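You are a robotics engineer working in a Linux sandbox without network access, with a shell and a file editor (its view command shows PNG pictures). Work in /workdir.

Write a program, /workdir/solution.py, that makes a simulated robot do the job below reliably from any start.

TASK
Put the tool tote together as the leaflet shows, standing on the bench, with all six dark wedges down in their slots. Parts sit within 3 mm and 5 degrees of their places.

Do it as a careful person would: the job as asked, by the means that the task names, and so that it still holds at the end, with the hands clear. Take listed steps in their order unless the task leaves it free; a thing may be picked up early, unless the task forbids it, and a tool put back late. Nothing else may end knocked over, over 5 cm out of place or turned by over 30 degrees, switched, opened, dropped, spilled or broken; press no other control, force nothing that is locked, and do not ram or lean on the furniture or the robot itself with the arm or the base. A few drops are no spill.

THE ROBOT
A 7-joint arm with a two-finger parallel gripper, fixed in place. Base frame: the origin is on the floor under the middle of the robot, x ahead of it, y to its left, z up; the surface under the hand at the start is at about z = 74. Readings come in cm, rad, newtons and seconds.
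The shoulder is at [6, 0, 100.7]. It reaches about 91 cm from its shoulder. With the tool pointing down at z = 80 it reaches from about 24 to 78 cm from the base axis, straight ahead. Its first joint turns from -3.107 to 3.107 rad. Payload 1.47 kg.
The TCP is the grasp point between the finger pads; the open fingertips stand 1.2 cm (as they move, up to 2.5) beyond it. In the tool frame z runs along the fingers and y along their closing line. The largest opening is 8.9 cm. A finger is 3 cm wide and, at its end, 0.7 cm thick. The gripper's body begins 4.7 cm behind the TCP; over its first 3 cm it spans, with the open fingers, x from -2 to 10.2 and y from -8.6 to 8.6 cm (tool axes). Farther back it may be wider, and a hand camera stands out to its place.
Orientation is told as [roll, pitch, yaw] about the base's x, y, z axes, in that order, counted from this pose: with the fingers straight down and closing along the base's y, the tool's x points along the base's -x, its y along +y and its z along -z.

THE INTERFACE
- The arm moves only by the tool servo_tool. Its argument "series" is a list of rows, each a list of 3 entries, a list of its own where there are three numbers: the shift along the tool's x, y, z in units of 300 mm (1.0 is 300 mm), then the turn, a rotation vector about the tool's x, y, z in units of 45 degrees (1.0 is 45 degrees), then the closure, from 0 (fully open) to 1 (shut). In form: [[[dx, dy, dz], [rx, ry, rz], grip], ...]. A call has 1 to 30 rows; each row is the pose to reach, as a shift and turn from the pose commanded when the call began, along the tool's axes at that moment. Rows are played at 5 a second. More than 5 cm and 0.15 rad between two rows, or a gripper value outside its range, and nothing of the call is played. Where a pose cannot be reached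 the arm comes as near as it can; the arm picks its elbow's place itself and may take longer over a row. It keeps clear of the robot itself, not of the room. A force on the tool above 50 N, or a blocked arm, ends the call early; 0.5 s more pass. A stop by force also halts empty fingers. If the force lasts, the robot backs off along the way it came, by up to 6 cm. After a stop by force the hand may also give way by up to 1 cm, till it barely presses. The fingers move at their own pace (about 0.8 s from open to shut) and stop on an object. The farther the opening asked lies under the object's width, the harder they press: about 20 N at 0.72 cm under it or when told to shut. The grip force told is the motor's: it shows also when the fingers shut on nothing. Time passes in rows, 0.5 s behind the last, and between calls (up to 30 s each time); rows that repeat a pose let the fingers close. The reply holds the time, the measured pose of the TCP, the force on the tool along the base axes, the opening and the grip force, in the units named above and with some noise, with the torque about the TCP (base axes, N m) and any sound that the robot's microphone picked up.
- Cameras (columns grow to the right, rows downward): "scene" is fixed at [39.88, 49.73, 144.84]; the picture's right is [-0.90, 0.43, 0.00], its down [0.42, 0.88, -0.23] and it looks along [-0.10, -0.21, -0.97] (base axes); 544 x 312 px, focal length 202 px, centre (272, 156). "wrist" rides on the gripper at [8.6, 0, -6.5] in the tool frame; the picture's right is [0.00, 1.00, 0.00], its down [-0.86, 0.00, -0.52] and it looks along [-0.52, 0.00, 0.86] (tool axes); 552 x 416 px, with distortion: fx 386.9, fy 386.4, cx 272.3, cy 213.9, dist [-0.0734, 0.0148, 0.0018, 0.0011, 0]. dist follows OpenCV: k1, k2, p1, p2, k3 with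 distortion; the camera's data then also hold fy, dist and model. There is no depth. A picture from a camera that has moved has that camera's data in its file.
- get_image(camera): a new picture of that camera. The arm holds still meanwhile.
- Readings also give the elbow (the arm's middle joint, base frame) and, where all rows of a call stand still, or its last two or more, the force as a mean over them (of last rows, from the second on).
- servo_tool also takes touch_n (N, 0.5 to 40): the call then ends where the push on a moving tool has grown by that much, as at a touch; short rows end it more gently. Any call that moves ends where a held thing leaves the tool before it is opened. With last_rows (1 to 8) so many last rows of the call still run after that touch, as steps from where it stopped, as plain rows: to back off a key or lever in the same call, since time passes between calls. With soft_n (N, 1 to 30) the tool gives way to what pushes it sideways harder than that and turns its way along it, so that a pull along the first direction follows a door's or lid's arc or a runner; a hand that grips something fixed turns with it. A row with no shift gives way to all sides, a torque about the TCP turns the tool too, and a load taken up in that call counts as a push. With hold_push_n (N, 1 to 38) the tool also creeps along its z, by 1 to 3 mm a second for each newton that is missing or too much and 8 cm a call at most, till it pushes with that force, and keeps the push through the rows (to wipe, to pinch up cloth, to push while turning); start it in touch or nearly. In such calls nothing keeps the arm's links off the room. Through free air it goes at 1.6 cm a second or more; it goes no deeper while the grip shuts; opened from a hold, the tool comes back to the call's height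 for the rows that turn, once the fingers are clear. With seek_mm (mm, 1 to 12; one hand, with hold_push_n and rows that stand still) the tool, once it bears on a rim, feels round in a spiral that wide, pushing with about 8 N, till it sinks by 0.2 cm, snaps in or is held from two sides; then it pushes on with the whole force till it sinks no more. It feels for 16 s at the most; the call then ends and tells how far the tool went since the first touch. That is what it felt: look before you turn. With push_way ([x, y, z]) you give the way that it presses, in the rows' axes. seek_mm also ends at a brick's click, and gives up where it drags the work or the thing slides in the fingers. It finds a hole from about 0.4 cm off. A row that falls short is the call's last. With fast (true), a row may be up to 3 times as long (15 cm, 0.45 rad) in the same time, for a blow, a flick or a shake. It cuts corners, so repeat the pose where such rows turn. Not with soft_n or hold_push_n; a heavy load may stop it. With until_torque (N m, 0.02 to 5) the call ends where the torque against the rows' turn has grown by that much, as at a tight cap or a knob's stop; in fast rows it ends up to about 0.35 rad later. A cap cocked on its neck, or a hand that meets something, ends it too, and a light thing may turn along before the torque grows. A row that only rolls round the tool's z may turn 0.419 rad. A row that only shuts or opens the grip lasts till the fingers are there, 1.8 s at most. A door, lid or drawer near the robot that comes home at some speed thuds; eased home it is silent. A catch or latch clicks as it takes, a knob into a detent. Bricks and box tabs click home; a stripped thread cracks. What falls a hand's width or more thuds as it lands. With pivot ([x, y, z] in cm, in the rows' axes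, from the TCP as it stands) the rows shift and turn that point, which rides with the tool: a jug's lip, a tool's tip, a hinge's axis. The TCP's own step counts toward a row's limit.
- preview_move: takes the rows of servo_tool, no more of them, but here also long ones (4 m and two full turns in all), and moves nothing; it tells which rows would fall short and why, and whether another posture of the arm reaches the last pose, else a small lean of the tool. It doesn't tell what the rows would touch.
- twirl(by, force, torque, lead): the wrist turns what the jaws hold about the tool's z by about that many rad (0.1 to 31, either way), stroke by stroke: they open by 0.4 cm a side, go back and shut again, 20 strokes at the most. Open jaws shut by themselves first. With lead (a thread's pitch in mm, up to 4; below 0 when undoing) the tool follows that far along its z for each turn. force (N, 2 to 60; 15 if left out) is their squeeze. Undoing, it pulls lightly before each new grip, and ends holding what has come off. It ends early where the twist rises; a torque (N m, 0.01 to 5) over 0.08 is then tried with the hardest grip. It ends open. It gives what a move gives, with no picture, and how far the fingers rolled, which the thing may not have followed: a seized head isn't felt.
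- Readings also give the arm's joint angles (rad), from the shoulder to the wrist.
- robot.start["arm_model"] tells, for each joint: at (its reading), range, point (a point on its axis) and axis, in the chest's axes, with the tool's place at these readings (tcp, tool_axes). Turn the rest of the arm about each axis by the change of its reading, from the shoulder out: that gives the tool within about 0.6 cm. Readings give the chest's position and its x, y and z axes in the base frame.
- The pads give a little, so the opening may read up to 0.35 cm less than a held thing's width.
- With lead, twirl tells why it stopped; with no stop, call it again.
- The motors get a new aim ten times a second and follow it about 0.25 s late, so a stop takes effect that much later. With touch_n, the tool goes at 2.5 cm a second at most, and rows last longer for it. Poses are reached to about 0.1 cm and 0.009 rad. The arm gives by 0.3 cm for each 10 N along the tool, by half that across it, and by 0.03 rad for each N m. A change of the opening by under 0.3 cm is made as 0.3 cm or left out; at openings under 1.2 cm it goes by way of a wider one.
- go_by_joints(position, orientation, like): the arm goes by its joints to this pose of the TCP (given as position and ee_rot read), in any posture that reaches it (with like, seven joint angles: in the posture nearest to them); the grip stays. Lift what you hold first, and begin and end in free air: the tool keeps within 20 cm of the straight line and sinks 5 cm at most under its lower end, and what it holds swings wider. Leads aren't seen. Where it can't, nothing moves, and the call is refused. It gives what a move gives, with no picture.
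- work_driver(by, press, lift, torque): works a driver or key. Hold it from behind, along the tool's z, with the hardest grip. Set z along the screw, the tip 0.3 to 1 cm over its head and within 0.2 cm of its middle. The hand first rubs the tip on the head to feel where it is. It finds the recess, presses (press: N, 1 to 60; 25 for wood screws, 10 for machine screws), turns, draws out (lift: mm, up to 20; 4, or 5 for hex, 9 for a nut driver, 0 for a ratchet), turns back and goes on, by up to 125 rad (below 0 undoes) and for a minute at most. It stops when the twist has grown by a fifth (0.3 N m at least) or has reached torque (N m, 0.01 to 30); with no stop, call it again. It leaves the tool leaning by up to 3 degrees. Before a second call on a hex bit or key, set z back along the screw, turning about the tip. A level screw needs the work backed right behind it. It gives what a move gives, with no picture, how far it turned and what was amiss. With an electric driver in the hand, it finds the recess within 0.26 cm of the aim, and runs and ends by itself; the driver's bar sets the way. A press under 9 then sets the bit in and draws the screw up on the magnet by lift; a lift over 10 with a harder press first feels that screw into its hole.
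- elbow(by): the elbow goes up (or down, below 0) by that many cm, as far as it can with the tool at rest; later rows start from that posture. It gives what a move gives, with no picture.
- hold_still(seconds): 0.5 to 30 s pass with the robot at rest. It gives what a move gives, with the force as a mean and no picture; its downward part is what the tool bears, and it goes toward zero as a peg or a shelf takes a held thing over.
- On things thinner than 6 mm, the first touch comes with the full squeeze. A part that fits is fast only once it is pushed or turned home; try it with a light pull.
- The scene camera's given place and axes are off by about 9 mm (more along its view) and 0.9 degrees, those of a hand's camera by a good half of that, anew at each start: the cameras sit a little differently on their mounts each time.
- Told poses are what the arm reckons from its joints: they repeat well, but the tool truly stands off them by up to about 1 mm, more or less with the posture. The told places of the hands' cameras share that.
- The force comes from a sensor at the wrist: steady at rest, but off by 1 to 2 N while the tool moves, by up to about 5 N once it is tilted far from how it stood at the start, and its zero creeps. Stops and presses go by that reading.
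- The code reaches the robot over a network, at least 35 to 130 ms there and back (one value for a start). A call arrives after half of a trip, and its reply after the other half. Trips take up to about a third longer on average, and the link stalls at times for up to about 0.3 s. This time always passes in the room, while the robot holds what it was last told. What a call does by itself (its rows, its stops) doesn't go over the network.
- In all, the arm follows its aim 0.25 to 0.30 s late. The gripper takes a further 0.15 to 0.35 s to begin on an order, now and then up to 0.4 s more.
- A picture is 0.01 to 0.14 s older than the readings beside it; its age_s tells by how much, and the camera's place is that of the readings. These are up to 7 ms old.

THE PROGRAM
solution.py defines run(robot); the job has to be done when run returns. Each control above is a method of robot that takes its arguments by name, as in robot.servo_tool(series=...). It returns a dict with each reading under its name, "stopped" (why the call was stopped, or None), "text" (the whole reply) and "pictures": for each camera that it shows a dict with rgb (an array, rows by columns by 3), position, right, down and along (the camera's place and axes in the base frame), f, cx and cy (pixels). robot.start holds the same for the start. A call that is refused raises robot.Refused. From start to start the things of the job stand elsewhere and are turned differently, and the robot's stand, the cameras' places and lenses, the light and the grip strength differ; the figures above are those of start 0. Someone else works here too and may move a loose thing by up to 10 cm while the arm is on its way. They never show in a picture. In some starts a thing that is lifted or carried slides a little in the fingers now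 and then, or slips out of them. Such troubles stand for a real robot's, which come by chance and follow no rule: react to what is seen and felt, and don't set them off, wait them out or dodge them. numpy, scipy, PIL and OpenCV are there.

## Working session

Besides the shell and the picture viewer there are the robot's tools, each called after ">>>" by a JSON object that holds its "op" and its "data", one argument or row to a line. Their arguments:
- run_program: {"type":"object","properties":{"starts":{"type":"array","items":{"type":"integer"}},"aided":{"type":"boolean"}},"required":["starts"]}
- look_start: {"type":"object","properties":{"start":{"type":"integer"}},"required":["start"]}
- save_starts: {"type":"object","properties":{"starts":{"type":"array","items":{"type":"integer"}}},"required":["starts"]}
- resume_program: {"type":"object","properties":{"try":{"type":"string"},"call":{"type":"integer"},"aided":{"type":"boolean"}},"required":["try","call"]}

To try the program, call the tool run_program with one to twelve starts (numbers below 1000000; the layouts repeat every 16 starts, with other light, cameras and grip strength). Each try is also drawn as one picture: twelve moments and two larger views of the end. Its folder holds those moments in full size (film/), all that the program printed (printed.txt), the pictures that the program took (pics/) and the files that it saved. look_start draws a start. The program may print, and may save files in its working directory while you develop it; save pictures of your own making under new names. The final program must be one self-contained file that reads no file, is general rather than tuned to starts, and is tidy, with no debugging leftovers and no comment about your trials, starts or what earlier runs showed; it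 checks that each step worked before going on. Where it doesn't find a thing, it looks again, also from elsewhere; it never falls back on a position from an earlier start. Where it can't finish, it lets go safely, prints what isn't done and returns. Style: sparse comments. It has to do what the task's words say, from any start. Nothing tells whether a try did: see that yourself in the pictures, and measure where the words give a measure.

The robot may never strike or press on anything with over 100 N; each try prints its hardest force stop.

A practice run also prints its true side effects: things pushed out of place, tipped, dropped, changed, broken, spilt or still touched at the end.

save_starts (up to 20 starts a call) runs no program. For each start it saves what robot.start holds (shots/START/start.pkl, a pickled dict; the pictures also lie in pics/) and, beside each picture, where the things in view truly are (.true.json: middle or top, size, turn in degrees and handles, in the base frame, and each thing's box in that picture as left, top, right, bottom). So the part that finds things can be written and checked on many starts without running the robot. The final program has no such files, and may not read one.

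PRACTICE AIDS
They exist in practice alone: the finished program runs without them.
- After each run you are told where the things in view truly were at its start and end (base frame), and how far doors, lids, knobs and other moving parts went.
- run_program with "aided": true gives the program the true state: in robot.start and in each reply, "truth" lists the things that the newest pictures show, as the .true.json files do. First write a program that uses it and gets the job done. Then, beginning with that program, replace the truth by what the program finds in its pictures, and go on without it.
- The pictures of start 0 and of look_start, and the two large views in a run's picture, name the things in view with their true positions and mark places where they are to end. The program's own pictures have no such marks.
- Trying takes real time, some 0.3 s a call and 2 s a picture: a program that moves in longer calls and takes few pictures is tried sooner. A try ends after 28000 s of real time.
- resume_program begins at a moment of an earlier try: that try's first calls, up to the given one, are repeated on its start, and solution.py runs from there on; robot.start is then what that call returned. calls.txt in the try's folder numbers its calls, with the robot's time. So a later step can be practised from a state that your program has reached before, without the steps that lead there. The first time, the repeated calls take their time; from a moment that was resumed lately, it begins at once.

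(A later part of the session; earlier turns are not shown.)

```bash
cd /workdir && wc -l src/*.py tmp/dev.py && ls runs
```

```text
  247 src/10_geom.py
  337 src/20_vision.py
  164 src/30_arm.py
  111 src/40_bench.py
  192 src/45_lookout.py
  315 src/50_plan.py
  268 src/60_job.py
   74 src/x_base.py
  111 tmp/dev.py
 1819 total
002_start1
003_start14
004_start14
005_start9
006_start9
007_start9
008_start14
010_start12
011_start14
012_start14
013_start14
014_start0
014_start6
015_start1
015_start10
015_start12
015_start2
015_start4
015_start8
015_start9
016_start6
017_start12
018_start4
019_start4
```

```bash
cd /workdir && cat src/10_geom.py src/30_arm.py
```

```text
"""Assembles the tool tote: ends, four wedges, sides, dividers, handle bar, two wedges.

Lengths are in cm and angles in rad. A pose is a 4x4 matrix in the base frame.
"""
import functools
import itertools

import cv2
import numpy as np
from scipy.spatial import ConvexHull
from scipy.spatial.transform import Rotation

# ---------------------------------------------------------------- geometry

X, Y, Z = np.eye(3)


def pose(R=np.eye(3), t=(0, 0, 0)):
    T = np.eye(4)
    T[:3, :3], T[:3, 3] = R, t
    return T


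def shift(*t):
    return pose(t=t if len(t) == 3 else t[0])


def spin(w):
    return pose(cv2.Rodrigues(np.array(w, float))[0])


def spin_about(point, w):
    return shift(point) @ spin(w) @ shift(-np.asarray(point))


def inv(T):
    return pose(T[:3, :3].T, -T[:3, :3].T @ T[:3, 3])


def rigid(T):
    """The pose freed of rounding errors."""
    u, _, v = np.linalg.svd(T[:3, :3])
    return pose(u @ v, T[:3, 3])


def carry(T, points):
    return np.asarray(points) @ T[:3, :3].T + T[:3, 3]


def rotvec(T):
    return Rotation.from_matrix(T[:3, :3]).as_rotvec()


def norm(v):
    return np.linalg.norm(v, axis=-1)


def unit(v):
    return v / np.maximum(norm(v), 1e-9)[..., None]


def wrap(angle):
    return (angle + np.pi) % (2 * np.pi) - np.pi


def heading(v):
    return np.arctan2(v[1], v[0])


def blend(A, B, k):
    D = inv(A) @ B
    return A @ shift(D[:3, 3] * k) @ spin(rotvec(D) * k)


def line(A, B, step=1.0, turn=0.1):
    """Poses from A (left out) to B."""
    D = inv(A) @ B
    n = int(max(norm(D[:3, 3]) / step, norm(rotvec(D)) / turn, 1) + 0.999)
    return [blend(A, B, k / n) for k in range(1, n + 1)]


def box(x0, x1, y0, y1, z0, z1, z1_far=None):
    z2 = z1 if z1_far is None else z1_far
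    return np.array([[x0, y0, z0], [x1, y0, z0], [x1, y1, z0], [x0, y1, z0],
                     [x0, y0, z1], [x1, y0, z1], [x1, y1, z2], [x0, y1, z2]], float)


def mirrored(blocks, axis):
    return blocks + [b * (1 - 2 * axis) for b in blocks]


def planes(blocks):
    a, b, c = (blocks[:, i] for i in ([0, 4, 0, 1, 2, 3], [1, 5, 1, 2, 3, 0], [2, 6, 5, 6, 7, 4]))
    normals = unit(np.cross(b - a, c - a))
    normals *= np.sign(((a - blocks.mean(1)[:, None]) * normals).sum(2))[..., None]
    return normals, (normals * a).sum(2)


def hidden(normals, offsets, points, eye):
    """Which points have one of these convex blocks between themselves and the eye."""
    flat = normals.reshape(-1, 3).T
    rate = ((eye - points) @ flat).reshape(len(points), -1, 6)
    rate[np.abs(rate) < 1e-9] = 1e-9
    t = (offsets - (points @ flat).reshape(rate.shape)) / rate
    return (np.where(rate < 0, t, 0).max(2).clip(0) < np.where(rate > 0, t, 1).min(2).clip(None, 1)).any(1)


class Solid:
    """A body made of convex blocks."""

    def __init__(self, blocks):
        self.blocks = np.array(blocks)
        self.normals, self.offsets = planes(self.blocks)
        self.skin = self.blocks.reshape(-1, 3)
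        self.hull = self.skin[ConvexHull(self.skin).vertices]
        self.low, self.high = self.skin.min(0), self.skin.max(0)
        self.middle, self.radius = (self.low + self.high) / 2, norm(self.high - self.low) / 2

    def distance(self, points):
        heights = (points @ self.normals.reshape(-1, 3).T).reshape(*points.shape[:-1], -1, 6)
        return (heights - self.offsets).max(-1).min(-1)

    def inside(self, points):
        return self.distance(points) < 1e-6

    def gap(self, other, T, most=4.0):
        """How far it is to another solid that stands at T in this one's frame."""
        if norm(carry(T, other.middle) - self.middle) > self.radius + other.radius + most:
            return most
        for solid, points in ((self, carry(T, other.skin)), (other, carry(inv(T), self.skin))):
            points = points[((points > solid.low - most) & (points < solid.high + most)).all(1)]
            if len(points) and most > 0:
                most = min(most, solid.distance(points).min())
        return most


class Shape(Solid):
    """A kind of thing, with points along its edges and over its skin.

    twins are the half turns that leave it the same, rests the ways it can lie on a bench.
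    """

    def __init__(self, name, tone, blocks, twins=(), rests=(), spacing=0.12):
        super().__init__(blocks)
        self.name, self.tone = name, tone
        self.twins = [np.eye(4)] + [spin_about(self.middle, np.pi * axis) for axis in twins]
        self.rests = [self.set_down(spin(w)) for w in [(0, 0, 0), *rests]]
        self.trace_edges(spacing)
        self.cover_skin(1.2 if self.radius > 20 else 0.8)

    def set_down(self, T):
        x, y, _ = carry(T, self.middle)
        return shift(-x, -y, -carry(T, self.hull)[:, 2].min()) @ T

    def trace_edges(self, spacing):
        angles = (np.arange(24) + 0.37) * np.pi / 12
        pairs = [(i, (i + 1) % 4) for i in range(4)]
        pairs += [(i + 4, j + 4) for i, j in pairs] + [(i, i + 4) for i in range(4)]
        rows = []
        for block, (i, j) in itertools.product(self.blocks, pairs):
            length = norm(block[j] - block[i])
            if length < 0.2:
                continue
            n = max(1, int(length / spacing))
            along = (block[j] - block[i]) / length
            points = block[i] + np.outer((np.arange(n) + 0.5) / n * length, along)
            u = unit(np.cross(along, [0.3, 0.5, 0.8]))
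            ring = np.outer(np.cos(angles), u) + np.outer(np.sin(angles), np.cross(along, u))
            for point, solid in zip(points, self.inside(points[:, None] + 0.01 * ring)):
                if solid.sum() not in (0, 12, 24):
                    rows.append([*point, *along, *unit(ring[~solid].mean(0)), np.cos(solid.mean() * np.pi)])
        rows = np.array(rows)
        keys = np.c_[rows[:, :3] * 1.3 / spacing, np.abs(rows[:, 3:6]) * 5].round()
        rows = rows[np.sort(np.unique(keys, axis=0, return_index=True)[1])]
        self.edges, self.along, self.outward, self.sharpness = rows[:, :3], rows[:, 3:6], rows[:, 6:9], rows[:, 9]
        self.range = 11 / ((np.arange(len(rows)) * 0.618) % 1 + 0.01)  # from afar fewer points will do

    def cover_skin(self, spacing):
        points = []
        for b in self.blocks:
            counts = [int(norm(b[i] - b[0]) / spacing) + 2 for i in (1, 3, 4)]
            u, v, w = (g.reshape(-1, 1) for g in np.meshgrid(*(np.linspace(0, 1, n) for n in counts)))
            low, high = ((b[k] * (1 - u) + b[k + 1] * u) * (1 - v) + (b[k + 3] * (1 - u) + b[k + 2] * u) * v
                         for k in (0, 4))
            points.append((low * (1 - w) + high * w)[(np.c_[u, v, w] % 1 == 0).any(1)])
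        points = np.concatenate(points)
        self.skin = points[np.unique((points * 4).round(), axis=0, return_index=True)[1]]


def slotted_tip(x0, y, half, z0, z1):
    near, far, slot = 11.445, 12.725, 0.64
    return [box(x0, near, y - half, y + half, z0, z1), box(far, 14, y - half, y + half, z0, z1),
            box(near, far, y - half, y - slot, z0, z1), box(near, far, y + slot, y + half, z0, z1)]


def end_blocks():
    def roof(y):
        return 16.4 - (y - 2.6) * 7.2 / 4.3

    return [box(-1.7, 1.7, -6.9, 6.9, 0, 1.2), box(-0.7, 0.7, -6.9, 6.9, 1.2, 2.56),
            box(-0.7, 0.7, -1.26, 1.26, 2.56, 4.04), box(-0.7, 0.7, -2.6, 2.6, 4.04, 13.36),
            box(-0.7, 0.7, -2.6, 2.6, 15.04, 16.4), box(-0.7, -0.65, -1.24, 1.24, 13.36, 15.04),
            *mirrored([box(-0.7, 0.7, 1.24, 2.6, 13.36, 15.04), box(-0.7, 0.7, 3.94, 4.96, 2.56, 4.04),
                       box(-0.7, 0.7, 2.6, 4.96, 4.04, 16.4, roof(4.96)),
                       box(-0.7, 0.2, 4.96, 6.24, 2.56, roof(4.96), roof(6.24)),
                       box(-0.7, 0.7, 6.24, 6.9, 2.56, roof(6.24), 9.2)], Y)]


def wedge_blocks():
    tip = np.r_[box(-0.4, 0.4, -0.4, 0.4, 0, 1)[:4], box(-0.6, 0.6, -0.6, 0.6, 0, 0.6)[4:]]
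    return [box(-0.6, 0.6, -1.2, 1.2, 2.2, 4.2), box(-0.6, 0.6, -0.6, 0.6, 0.6, 2.2), tip]


def stand_blocks():
    cuts = [-16.2] + [(i - 2.5) * 5.6 + d for i in range(6) for d in (-0.67, 0.67)] + [16.2]
    return mirrored([box(-16.2, 16.2, 0.67, 1.8, 0, 2.8)], Y) + [
        box(a, b, -0.67, 0.67, 0, 2.8) for a, b in zip(cuts[::2], cuts[1::2])]


QUARTER = np.pi / 2
BOTTOM = Shape('bottom', 'beech', [box(-10, 10, -4.95, 4.95, 2.6, 4)] + mirrored(
    [box(5.2, 8, -4.95, 4.95, 0, 2.6)] + mirrored(slotted_tip(10, 2.6, 1.3, 2.6, 4), Y), X), [Z])
END = Shape('end', 'cherry', end_blocks(), [], [X * QUARTER, -X * QUARTER, Y * 1.637, Y * -1.637])
SIDE = Shape('side', 'cherry', [box(-10.45, 10.45, -0.6, 0.2, 0, 5.4), box(-2.76, 2.76, 0.2, 0.6, 0, 5.4)]
             + mirrored([box(4.04, 10.45, 0.2, 0.6, 0, 5.4)], X), [Y], [X * QUARTER, -X * QUARTER, Y * QUARTER])
DIVIDER = Shape('divider', 'pine', [box(-5.35, 5.35, -0.6, 0.6, 0, 4)], [X, Y, Z], [X * QUARTER, Y * QUARTER])
HANDLE = Shape('handle bar', 'pine', mirrored(slotted_tip(0, 0, 1.2, 0, 1.6), X), [X, Y, Z], [X * QUARTER])
WEDGE = Shape('wedge', 'walnut', wedge_blocks(), [Z], [Y * QUARTER, X * QUARTER, X * 1.222, X * np.pi], 0.08)
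STAND = Shape('key stand', 'deal', stand_blocks(), [Z], spacing=0.2)
LEAFLET = Shape('leaflet', 'paper', [np.r_[box(-21, 21, -9.75, 9.65, 0, 1)[:4], box(-21, 21, 5.4, 5.6, 0, 26.3)[4:]]],
                spacing=0.4)


class Thing:
    def __init__(self, shape, T):
        self.shape, self.T = shape, T
        self.seat = None
        self.lost = False

    @property
    def middle(self):
        return carry(self.T, self.shape.middle)

    @property
    def skin(self):
        return carry(self.T, self.shape.skin)


# ---------------------------------------------------------------- arm

DOWN = pose(np.diag([-1.0, 1.0, -1.0]))
FULL = 8.88
LOWEST, HIGHEST = np.array([[-1.5, -1.3, -1, 0.6, -1.4, 0.2, -2.65], [2.0, 1.5, 1, 3.08, 1.4, 2.7, 2.65]])


class Trouble(Exception):
    """A step went otherwise than planned."""


class Arm:
    def __init__(self, robot):
        self.robot, self.reply, self.camera = robot, robot.start, Camera()
        model = robot.start['arm_model']
        chest = pose(np.transpose(robot.start['chest axes']), robot.start['chest position'])
        self.zero, self.pivots = np.array(model['at']), carry(chest, model['point'])
        self.axes = unit(np.array(model['axis']) @ chest[:3, :3].T)
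        self.twists = [pose(np.cross(np.eye(3), axis), np.cross(pivot, axis)) * np.c_[[1, 1, 1, 0]]
                       for pivot, axis in zip(self.pivots, self.axes)]
        self.home = chest @ pose(np.transpose(model['tool_axes']), model['tcp'])
        self.shoulder = self.pivots[1]
        self.T, self.asked = self.measured, FULL

    @property
    def measured(self):
        return pose(Rotation.from_euler('xyz', self.reply['ee_rot']).as_matrix(), self.reply['position']) @ DOWN

    @property
    def opening(self):
        return self.reply['opening']

    @property
    def joints(self):
        return np.array(self.reply['joint angles'])

    def forward(self, q):
        """Tool poses, and the joints' pivots and axes, for rows of joint angles."""
        T, pivots, axes = np.tile(np.eye(4), (len(q), 1, 1)), [], []
        for pivot, axis, K, angle in zip(self.pivots, self.axes, self.twists, (q - self.zero).T[..., None, None]):
            pivots.append(T[:, :3, :3] @ pivot + T[:, :3, 3])
            axes.append(T[:, :3, :3] @ axis)
            T = T @ (np.eye(4) + np.sin(angle) * K + (1 - np.cos(angle)) * (K @ K))
        return T @ self.home, np.stack(pivots, 1), np.stack(axes, 1)

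    def solve(self, goals):
        """Joint angles with the elbow up for a stack of tool poses, and which of these are within reach."""
        goals = np.reshape(goals, (-1, 4, 4))
        azimuth = heading((goals[:, :3, 3] - 25 * goals[:, :3, 2] - self.shoulder).T)
        q = np.tile([0, 0.3, 0, 1.5, 0, 1.3, 0], (len(goals), 1))
        q[:, 0], q[:, 6] = azimuth, wrap(azimuth - heading(goals[:, :3, 0].T))
        used = [0, 1, 3, 4, 5, 6]
        for _ in range(12):
            T, pivots, axes = self.forward(q)
            error = np.c_[goals[:, :3, 3] - T[:, :3, 3], 15 * np.cross(T[:, :3, :3], goals[:, :3, :3], axis=1).sum(2)]
            reached = norm(error) < 0.03
            if reached.all():
                break
            J = np.dstack([np.cross(axes, T[:, None, :3, 3] - pivots), 30 * axes])[:, used]
            change = np.linalg.solve(J @ J.transpose(0, 2, 1) + 0.5 * np.eye(6), J @ error[..., None])[..., 0]
            q[:, used] += change / np.maximum(1, np.abs(change).max(1) / 0.6)[:, None]
            q = np.clip(q, LOWEST, HIGHEST)
        return q, reached & (norm((pivots[:, 5] - self.shoulder)[:, :2]) > 15)

    def between(self, qa, qb):
        ends = self.forward(np.array([qa, qb]))[0]
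        sweep = np.abs(qb - qa)
        n = int(max(norm(ends[0, :3, 3] - ends[1, :3, 3]) / 1.8, (sweep[0] + sweep[4:].sum()) / 0.1)) + 2
        return list(self.forward(np.linspace(qa, qb, n))[0])

    def follow(self, poses, opening=None, **options):
        """Plays the poses as rows. Tells whether the last was reached with no stop."""
        if opening is not None:
            self.asked = opening
        for first in range(0, len(poses), 25):
            part = poses[first:first + 25]
            rows = [[(D[:3, 3] / 30).tolist(), (rotvec(D) / (np.pi / 4)).tolist(), 1 - self.asked / FULL]
                    for D in inv(self.T) @ np.array(part)]
            self.reply = self.robot.servo_tool(series=rows, **options)
            self.T = part[-1]
            if self.reply['stopped'] or 'out of reach' in self.reply['text']:
                self.T = self.measured
                return False
        return True

    def move(self, goal, step=1.0, **options):
        return self.follow(line(self.T, goal, step, min(0.1, step / 12)), **options)

    def set_opening(self, opening):
        self.follow([self.T] * 3, opening)

    @property
    def felt(self):
        return np.array(self.reply.get('mean force', self.reply['ft_force']))

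    def force(self):
        self.follow([self.T] * 3)
        return self.felt

    def by_joints(self, goal):
        self.reply = self.robot.go_by_joints(
            position=goal[:3, 3].tolist(), like=self.solve(goal)[0][0].tolist(),
            orientation=Rotation.from_matrix((goal @ DOWN)[:3, :3]).as_euler('xyz').tolist())
        self.T = self.measured

    def picture(self):
        return View(self.robot.get_image(camera='wrist')['pictures']['wrist'], self.camera, self.opening)


@functools.lru_cache(None)
def hand_solids(opening):
    knuckle, half = tip_reach(opening) - 5.9, max(5, opening / 2 + 4.15)
    return Solid(finger_blocks(opening)), Solid([
        box(-2, 2, -half, half, -9, knuckle), box(-3.8, 3.8, -5.2, 5.2, -15, -7.7), box(-5, 5, -5, 5, -31, -15),
        box(6.8, 10.4, -2, 2, -8.8, -4.5), box(2, 8, -1, 1, -15, -7)])


def hand(opening):
    return hand_solids(round(float(opening), 1))


def hand_gap(shape, T, opening, most):
    """How far the hand is from a shape at T in the tool's frame; its body keeps some more room."""
    fingers, body = hand(opening)
    return min(fingers.gap(shape, T, most), body.gap(shape, T, most + 0.4) - 0.4)


# For each shape: the axis that the jaws close along, the width there, and spots for the pads to cover.
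PADS = {
    BOTTOM: [(Y, 2.6, [(x, y, 3.3) for x in (12.5, -12.5) for y in (2.6, -2.6)])],
    END: [(X, 1.4, [(0, 0, 14.6), (0, 5, 7), (0, -5, 7)]), (Z, 1.2, [(1.4, 0, 0.6), (-1.4, 0, 0.6)])],
    SIDE: [(Y, 1.2, [(x, 0, z) for x in (0, -1.3, 1.3, -6, 6, -8.8, 8.8) for z in (1.5, 3.9)]),
           (Z, 5.4, [(x, 0, 2.7) for x in (0, -6, 6, -8.8, 8.8)])],
    DIVIDER: [(Y, 1.2, [(x, 0, z) for x in (0, -3.8, 3.8) for z in (1.4, 2.6)]),
              (Z, 4, [(x, 0, 2) for x in (0, -3.8, 3.8)])],
    HANDLE: [(Y, 2.4, [(x, 0, 0.8) for x in np.linspace(-12, 12, 17)]), (Z, 1.6, [(0, 0, 0.8)])],
    WEDGE: [(Y, 2.4, [(0, 0, 3.2)]), (X, 1.2, [(0, 0, 3.2)])],
}


class Grasps:
    """The ways to hold a shape: tool poses in its frame, with their widths and the pads' area on it."""

    def __init__(self, shape):
        small = shape is WEDGE
        pad = at_height(floor_grid((-1.35, -1.1), (1.4, 2.3), 0.18), 0)[..., [0, 2, 1]].reshape(-1, 3)
        found = []
        for (axis, width, spots), sign, turn in itertools.product(
                PADS[shape], (1, -1), np.linspace(0, 2 * np.pi, 48 if small else 24, endpoint=False)):
            ahead = carry(spin(turn * axis), np.roll(axis, 1))
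            R = np.c_[np.cross(sign * axis, ahead), sign * axis, ahead]
            for spot, bite, aside in itertools.product(
                    spots, (1.2, 0.8, 0.4, 0.1, -0.2) if small else (1.4, 0.9, 0.55, 0.3, 0.1),
                    (0, -0.6, 0.6, -0.9, 0.9, -1.2, 1.2) if small else (0,)):
                G = pose(R, spot) @ shift(aside, 0, bite - 2.35)
                touched = min(shape.inside(carry(G, pad + side * (width / 2 - 0.1) * Y)).sum() for side in (1, -1))
                body = hand(width)[1]
                if touched * 0.18 ** 2 > (0.75 if small else 1.2) and body.gap(shape, inv(G), 0.4) >= 0.4:
                    found.append((G, width, touched * 0.18 ** 2))
        self.G, self.width, self.area = map(np.array, zip(*found))


grasps_of = functools.lru_cache(None)(Grasps)
```

```bash
cd /workdir && cat src/50_plan.py
```

```text
# ---------------------------------------------------------------- planning

HOVER, SPARE = 6.0, 1.4
FIXTURES = (STAND, LEAFLET)


class Seat:
    """Where a part belongs in the bottom's frame, and the straight way in.

    way points back out. gates are the depths still to go at which the part has to enter something.
    leads are the points of the part that enter first; each follows a host, the seat of another part.
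    """

    def __init__(self, step, shape, T, way, aside, start, gates, leads, hosts=()):
        self.step, self.shape, self.T, self.way, self.aside, self.start = step, shape, T, way, aside, start
        self.gates, self.leads, self.hosts = gates, np.array(leads, float), hosts
        self.steepest = {WEDGE: 0.7, END: 0.3}.get(shape, 0.05)
        self.short = 0.7 if shape is WEDGE else 0.0  # a wedge drops the last bit, where the fingers cannot follow
        self.thing = None


def leaflet_steps():
    signs = (1, -1)

    def place(x, y, z, quarters):
        return shift(x, y, z) @ spin(quarters * QUARTER * Z)

    ends = [Seat(0, END, place(10.7 * s, 0, 0, s + 1), s * X, Z, 5.8, [4.0], [(0.7, 2.6 * t, 3.3) for t in signs])
            for s in signs]
    wedges = [Seat(1, WEDGE, place(12.085 * s, 2.6 * t, 1.8, s - 1), Z, s * X, 3.0, [2.2], [(0, 0, 0)])
              for s in signs for t in signs]
    sides = [Seat(2, SIDE, place(0, 5.6 * t, 2.6, t + 1), Z, t * Y, 11.0, [9.85],
                  [(-10.45 * s * t, 0, 0) for s in signs], ends) for t in signs]
    dividers = [Seat(3, DIVIDER, place(3.4 * s, 0, 4, s), Z, -s * X, 4.9, [4.0],
                     [(5.35 * s * t, 0, 0) for t in signs], sides) for s in signs]
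    handle = Seat(4, HANDLE, shift(0, 0, 13.4), X, Z, 26.4, [25.4, 4.0], [(10.7 * s, 0, 0.8) for s in signs], ends)
    keys = [Seat(5, WEDGE, place(12.085 * s, 0, 12.8, s - 1), Z, s * X, 4.2, [2.2], [(0, 0, 0)], [handle])
            for s in signs]
    return [ends, wedges, sides, dividers, [handle], keys]


def tilts(poses):
    return np.arccos(np.clip(-poses[..., 2, 2], -1, 1))


@functools.lru_cache(None)
def clear_grips(step):
    """Which grips leave room between the hand and the parts that are in place by this step."""
    steps = leaflet_steps()
    seat = steps[step][0]
    parts = [Thing(BOTTOM, np.eye(4))] + [other for seats in steps[:step + 1] for other in seats if other is not seat]
    grasps = grasps_of(seat.shape)
    clear = tilts(seat.T @ grasps.G) < seat.steepest
    for i in np.nonzero(clear & (seat.shape is not HANDLE))[0]:
        home, width = shift(seat.short * seat.way) @ seat.T @ grasps.G[i], grasps.width[i]
        stages = [(home, width), (home, width + SPARE), (home @ shift(0, 0, -3), width + SPARE),
                  (shift((seat.start - seat.short) * seat.way) @ home, width)]
        clear[i] = all(hand_gap(part.shape, inv(T) @ part.T, opening, 0.3) > 0.2
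                       for T, opening in stages for part in parts)
    return clear


def working_poses():
    """The farthest poses of the hand round the tote, in the bottom's frame."""
    poses = [shift(15.4, y, 12) @ spin(0.26 * Y) for y in (2.6, -2.6)] + [shift(13.5, 0, 24), shift(19, 0, 16.5)]
    return np.array([spin((turn + np.pi) * Z) @ T @ spin(np.pi * Z) @ DOWN for turn in (0, np.pi) for T in poses])


class Plan:
    """Take the thing, seen as `twin`, at `grip` in its frame; hold it by G; bring it to `goal`."""

    def __init__(self, thing, twin, G, width, goal, cost, blockers, skew=np.eye(4)):
        self.thing, self.twin, self.G, self.width, self.goal = thing, twin, G, width, goal
        self.cost, self.blockers, self.grip = cost + 1.5 * len(blockers), blockers, G @ skew


class Planner(Lookout):
    def __init__(self, robot):
        super().__init__(robot)
        self.steps, self.site = leaflet_steps(), None

    def loose(self, shape=None):
        return [thing for thing in self.things if thing not in self.tote()
                and thing.shape not in FIXTURES and shape in (None, thing.shape)]

    def open_seats(self, shape=None):
        """The empty seats of the first step that has any."""
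        steps = ([seat for seat in step if not seat.thing and shape in (None, seat.shape)] for step in self.steps)
        return next(filter(None, steps), [])

    def tote_to_be(self):
        site = self.bottom.T if self.site is None else self.site
        return [Thing(BOTTOM, site)] + [Thing(seat.shape, site @ seat.T) for step in self.steps[:3] for seat in step]

    def place_of(self, seat, left=0.0):
        """The seat's pose as its hosts really stand, with a depth left to go."""
        T = self.bottom.T @ seat.T
        if seat.hosts and all(host.thing for host in seat.hosts):
            drawn = carry(T, seat.leads)
            real = np.array([carry(host.thing.T @ inv(host.T) @ seat.T, lead)
                             for host, lead in zip(seat.hosts, seat.leads)])
            turn = np.cross(unit(drawn[-1] - drawn[0]), unit(real[-1] - real[0]))
            T = shift(real.mean(0)) @ spin(turn) @ shift(-drawn.mean(0)) @ T
        return T @ shift(left * seat.way @ seat.T[:3, :3])

    def approach(self, seat):
        """Where a part waits before it goes in."""
        aside = self.bottom.T[:3, :3] @ seat.aside * (1.6 if seat.shape is WEDGE else 0.5)
        return shift(aside) @ self.place_of(seat, seat.start)

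    def depth_left(self, seat, thing):
        mark = seat.leads.mean(0) if seat.shape is END else seat.shape.middle
        return (carry(inv(self.place_of(seat)) @ thing.T, mark) - mark) @ (seat.way @ seat.T[:3, :3])

    def workable(self, poses, widths, steepest=1.1, backs=(HOVER, 0)):
        """Which tool poses are steep enough, clear of the bench and within reach, as is the way back from them."""
        good, widths = tilts(poses) < steepest, np.broadcast_to(widths, len(poses))
        for width in np.unique(widths):
            points = np.concatenate([solid.hull for opening in (width, width + SPARE) for solid in hand(opening)])
            some = good & (widths == width)
            good[some] = (poses[some, 2, :3] @ points.T).min(1) + poses[some, 2, 3] > self.level + 0.17
        for back in backs:
            if good.any():
                good[good] = self.arm.solve(poses[good] @ shift(0, 0, -back))[1]
        return good

    def hindrances(self, poses, width, fixed):
        """The loose things in the way of the open hand at these poses, or None if a fixed thing is."""
        found, fixtures = set(), [thing for thing in self.things if thing.shape in FIXTURES]
        for T in poses:
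            def near(things, gap):
                return {t for t in things if hand_gap(t.shape, inv(T) @ t.T, width + SPARE, 0.5) < gap}

            if (self.beyond_fence(carry(T, hand(width + SPARE)[1].hull)).max() > 10
                    or near(fixed, 0.15) or near(fixtures, 0.45)):
                return None
            found |= near(set(self.loose()) - set(fixed), 0.45)
        return found

    def in_the_way_of(self, grip, width, fixed):
        return self.hindrances([grip @ shift(0, 0, -back) for back in (0, 2, 4, HOVER)], width, fixed)

    def swept(self, shape, poses, gap=0.8):
        """The things other than the tote that a part would meet at these poses."""
        return {thing for thing in self.things if thing not in self.tote()
                and any(shape.gap(thing.shape, inv(T) @ thing.T, 2) < gap for T in poses)}

    def grip_costs(self, shape, T):
        """Steep, broad grips over the middle are the best."""
        grasps = grasps_of(shape)
        poses = T @ grasps.G
        lever = norm((poses[:, :3, 3] + 1.5 * poses[:, :3, 2] - carry(T, shape.middle))[:, :2])
        hard_to_see = 0.9 * np.abs(grasps.G[:, 0, 1]) if shape is WEDGE else 0
        return tilts(poses) + 0.12 * lever - 0.7 * np.log(grasps.area) + hard_to_see

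    def strokes(self, seat, left, homes):
        """For each grip on the bar, the depth left once the fingers have come up to an end."""
        way = self.bottom.T[:3, :3] @ seat.way
        along = (homes[:, :3, 3] - self.bottom.T[:3, 3]) @ way
        until = np.maximum(0, np.where(along + left > 11, 13.3, -8.1) - along)
        sees_tip = (homes[:, :3, 0] @ way < -0.9) & (np.abs(along + 7.5) < 0.8)
        for gate in seat.gates:
            if left > gate - 0.3:
                until = np.where(sees_tip, until, np.maximum(until, gate + 0.6))
        return until

    def seat_grips(self, seat, left):
        """The grips that suit the seat, best first: index, cost and the depth that they leave."""
        grasps, place = grasps_of(seat.shape), self.place_of(seat)
        homes, way = place @ grasps.G, self.bottom.T[:3, :3] @ seat.way
        until = self.strokes(seat, left, homes) if seat.shape is HANDLE else np.full(len(homes), seat.short)
        good = clear_grips(seat.step) & ((until == seat.short) | (until < min(left, seat.gates[0]) - 2))
        for depth, backs in (np.full(len(homes), left), (1.5, 0)), (until, (HOVER, 0)):
            poses = homes[good]
            poses[:, :3, 3] += np.outer(depth[good], way)
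            good[good] = self.workable(poses, grasps.width[good], backs=backs)
        costs = self.grip_costs(seat.shape, place) + until
        return sorted(((i, costs[i], until[i]) for i in np.nonzero(good)[0]), key=lambda row: row[1])

    def plan_fitting(self, seat, things, left):
        """The best way to bring one of these things to the seat, or None."""
        grasps, rows = grasps_of(seat.shape), self.seat_grips(seat, left)
        swept = self.swept(seat.shape, [self.place_of(seat, depth) for depth in np.linspace(0, left + 0.6, 12)])
        if not rows or (seat.shape is HANDLE and swept - set(self.loose())):
            return None
        index, swept, options = np.array([row[0] for row in rows]), swept & set(self.loose()), []

        @functools.lru_cache(None)
        def at_seat(i, until):
            poses = [self.place_of(seat, depth) @ grasps.G[i] for depth in np.linspace(until, left, 4)]
            return self.hindrances(poses + [poses[0] @ shift(0, 0, -back) for back in (2, 4)], grasps.width[i],
                                   self.tote() if seat.shape is HANDLE else [])

        for thing, twin in itertools.product(things, seat.shape.twins):
            poses = thing.T @ twin @ grasps.G[index]
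            far = 0.01 * norm(thing.middle - self.place_of(seat)[:3, 3])
            if left == seat.start or norm(rotvec(inv(self.place_of(seat)) @ thing.T @ twin)) < 1:
                options += [(rows[k][1] + tilts(poses[k]) + far, k, thing, twin)
                            for k in np.nonzero(self.workable(poses, grasps.width[index]))[0]]
        best = None
        for cost, k, thing, twin in sorted(options, key=lambda option: option[0]):
            if best and cost > best.cost - 0.2:
                break
            i, _, until = rows[k]
            G, width, there = grasps.G[i], grasps.width[i], at_seat(i, until)
            here = None if there is None else self.in_the_way_of(thing.T @ twin @ G, width, [thing, *self.tote()])
            if here is not None:
                plan = Plan(thing, twin, G, width, until, cost, (here | there | swept) - {thing})
                best = plan if best is None or plan.cost < best.cost else best
        return best

    def next_grips(self, shape):
        """A few grips by which a thing of this shape can be brought to its next seat."""
        rows = [row for seat in self.open_seats(shape) for row in self.seat_grips(seat, seat.start)[:4]]
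        return sorted({row[0] for row in rows})

    def stays_at_hand(self, shape, T, grips):
        """Whether a thing at T can be taken by one of these grips when the tote is built."""
        grasps, fixed = grasps_of(shape), self.tote_to_be()
        poses = np.concatenate([T @ twin @ grasps.G[grips] for twin in shape.twins])
        widths = np.tile(grasps.width[grips], len(shape.twins))
        return any(self.in_the_way_of(poses[k], widths[k], fixed) is not None
                   for k in np.nonzero(self.workable(poses, widths))[0])

    def free_spots(self, thing, rest):
        """Poses on the bench with room round them, clear of the work on the tote: the best ones and their costs."""
        low, cell = self.outline.min(0) - 20, 0.5
        free = np.ones(((self.outline.max(0) + 20 - low) / cell).astype(int)[::-1], np.uint8)
        inside = np.zeros_like(free)

        def paint(image, points, value):
            cv2.fillConvexPoly(image, cv2.convexHull(((points[:, :2] - low) / cell).round().astype(np.int32)), value)

        paint(inside, self.outline, 1)
        reach = 18 if self.open_seats(END) else 15
        paint(free, np.r_[carry(self.bottom.T, BOTTOM.hull),
                          carry(self.tote_to_be()[0].T, box(-reach, reach, -7.5, 7.5, 0, 0))], 0)
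        for other in self.things:
            if other is not thing:
                paint(free, carry(other.T, other.shape.hull), 0)
        room = cv2.distanceTransform(free, cv2.DIST_L2, 5) * cell * inside
        grid = floor_grid(self.outline.min(0), self.outline.max(0), 1.5).reshape(-1, 2)
        awkward = np.maximum(0, np.abs(norm(grid - self.arm.shoulder[:2]) - 48) - 12)
        skin, rows = np.r_[thing.shape.hull, thing.shape.skin[::len(thing.shape.skin) // 40]], []
        for turn in np.arange(24) * np.pi / 12:
            T = shift(0, 0, self.level) @ spin(turn * Z) @ rest
            least = sample(room, (grid[:, None] + carry(T, skin)[:, :2] - low) / cell).min(1)
            costs = 0.012 * norm(grid - thing.middle[:2]) + 0.2 * awkward - 0.5 * np.minimum(least, 4.5)
            costs += 0.1 * norm(rotvec(inv(T) @ thing.T)) + np.where(least < 1.3, np.inf, 0)
            for _ in range(8):
                k = costs.argmin()
                rows.append((costs[k], shift(*grid[k], 0) @ T))
                costs[norm(grid - grid[k]) < 5] = np.inf
        rows = sorted((row for row in rows if row[0] < np.inf), key=lambda row: row[0])
        return np.array([T for _, T in rows]).reshape(-1, 4, 4), [cost for cost, _ in rows]

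    def plan_moving(self, thing, rests, next_grips=()):
        """The best way to set the thing down elsewhere, in the first of these rests that can be had, or None."""
        shape, grasps = thing.shape, grasps_of(thing.shape)
        skews = [np.eye(4)] + [spin_about(1.5 * Z, angle * X) for angle in (0.2, -0.2, 0.4, -0.4)]
        for rest in rests:
            spots, spot_costs = self.free_spots(thing, rest)
            suits = functools.lru_cache(None)(lambda k: not next_grips or self.stays_at_hand(shape, spots[k], next_grips))
            costs = self.grip_costs(shape, thing.T) + tilts(rest @ grasps.G) ** 2
            for skew in skews if len(spots) else ():
                good, best = self.workable(shift(*thing.middle[:2], self.level) @ rest @ grasps.G, grasps.width, backs=()), None
                good[good] = self.workable(thing.T @ grasps.G[good] @ skew, grasps.width[good])
                for i in sorted(np.nonzero(good)[0], key=lambda i: costs[i])[:300]:
                    if best and costs[i] + spot_costs[0] > best.cost - 0.4:
                        break
                    G, width = grasps.G[i], grasps.width[i]
                    here = self.in_the_way_of(thing.T @ G @ skew, width, [thing, *self.tote()])
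                    for k in np.nonzero(self.workable(spots @ G, width))[0][:60] if here is not None else ():
                        if suits(k) and self.in_the_way_of(spots[k] @ G, width, self.tote()) in (set(), {thing}):
                            plan = Plan(thing, np.eye(4), G, width, spots[k], costs[i] + spot_costs[k], here, skew)
                            best = plan if best is None or plan.cost < best.cost else best
                            break
                if best:
                    return best

    def good_sites(self, sites, margin):
        """Yields those poses of the bottom at which all the work is within reach and clear of the fixtures."""
        for some in np.array_split(sites, len(sites) // 100 + 1):
            poses = some[:, None] @ working_poses()
            poses[..., :3, 3] += margin * unit((poses[..., :3, 3] - self.arm.shoulder) * [1, 1, 0])
            reached = self.arm.solve(poses)[1].reshape(len(some), 2, -1)
            for site in some[reached[..., :3].all((1, 2)) & reached[..., 3].any(1)]:
                ends = [site @ shift(left * seat.way) @ seat.T for seat in self.steps[0] for left in (0, 3, 6)]
                hands = [site @ T @ shift(0, 0, k) for T in working_poses() for k in (0, 5)]
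                if (not self.swept(END, ends, 0.3 + margin) - set(self.loose())
                        and self.hindrances(hands, 2.4, []) is not None):
                    yield site

    def plan_sliding(self):
        """The best way to slide the bottom to a good site, or None."""
        bottom, grasps, best = self.bottom, grasps_of(BOTTOM), None
        steps = np.arange(-13.5, 14, 1.5)
        moves = np.array(list(itertools.product(steps, steps, np.linspace(-0.6, 0.6, 13))))
        moves = moves[np.argsort(norm(moves * [1, 1, 12]))]
        sites = np.array([bottom.T @ shift(x, y, 0) @ spin(turn * Z) for x, y, turn in moves])
        grips = sorted(np.nonzero((tilts(grasps.G) < 0.3) & (grasps.area > 2.5))[0], key=lambda i: tilts(grasps.G[i]))
        for site in itertools.islice(self.good_sites(sites, 2.0), 25):
            path, cost = line(bottom.T, site, 1.5), 0.2 * norm(carry(site, BOTTOM.hull) - carry(bottom.T, BOTTOM.hull)).max()
            swept = self.swept(BOTTOM, path)
            for i in grips if swept <= set(self.loose()) else ():
                G, width = grasps.G[i], grasps.width[i]
                if self.workable(np.array([bottom.T, site]) @ G, width).all():
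                    here = self.in_the_way_of(bottom.T @ G, width, self.tote())
                    there = self.hindrances([T @ G for T in path], width, [])
                    if here is not None and there is not None:
                        plan = Plan(bottom, np.eye(4), G, width, site, cost, here | there | swept)
                        best = plan if best is None or plan.cost < best.cost else best
                        break
        return best
```

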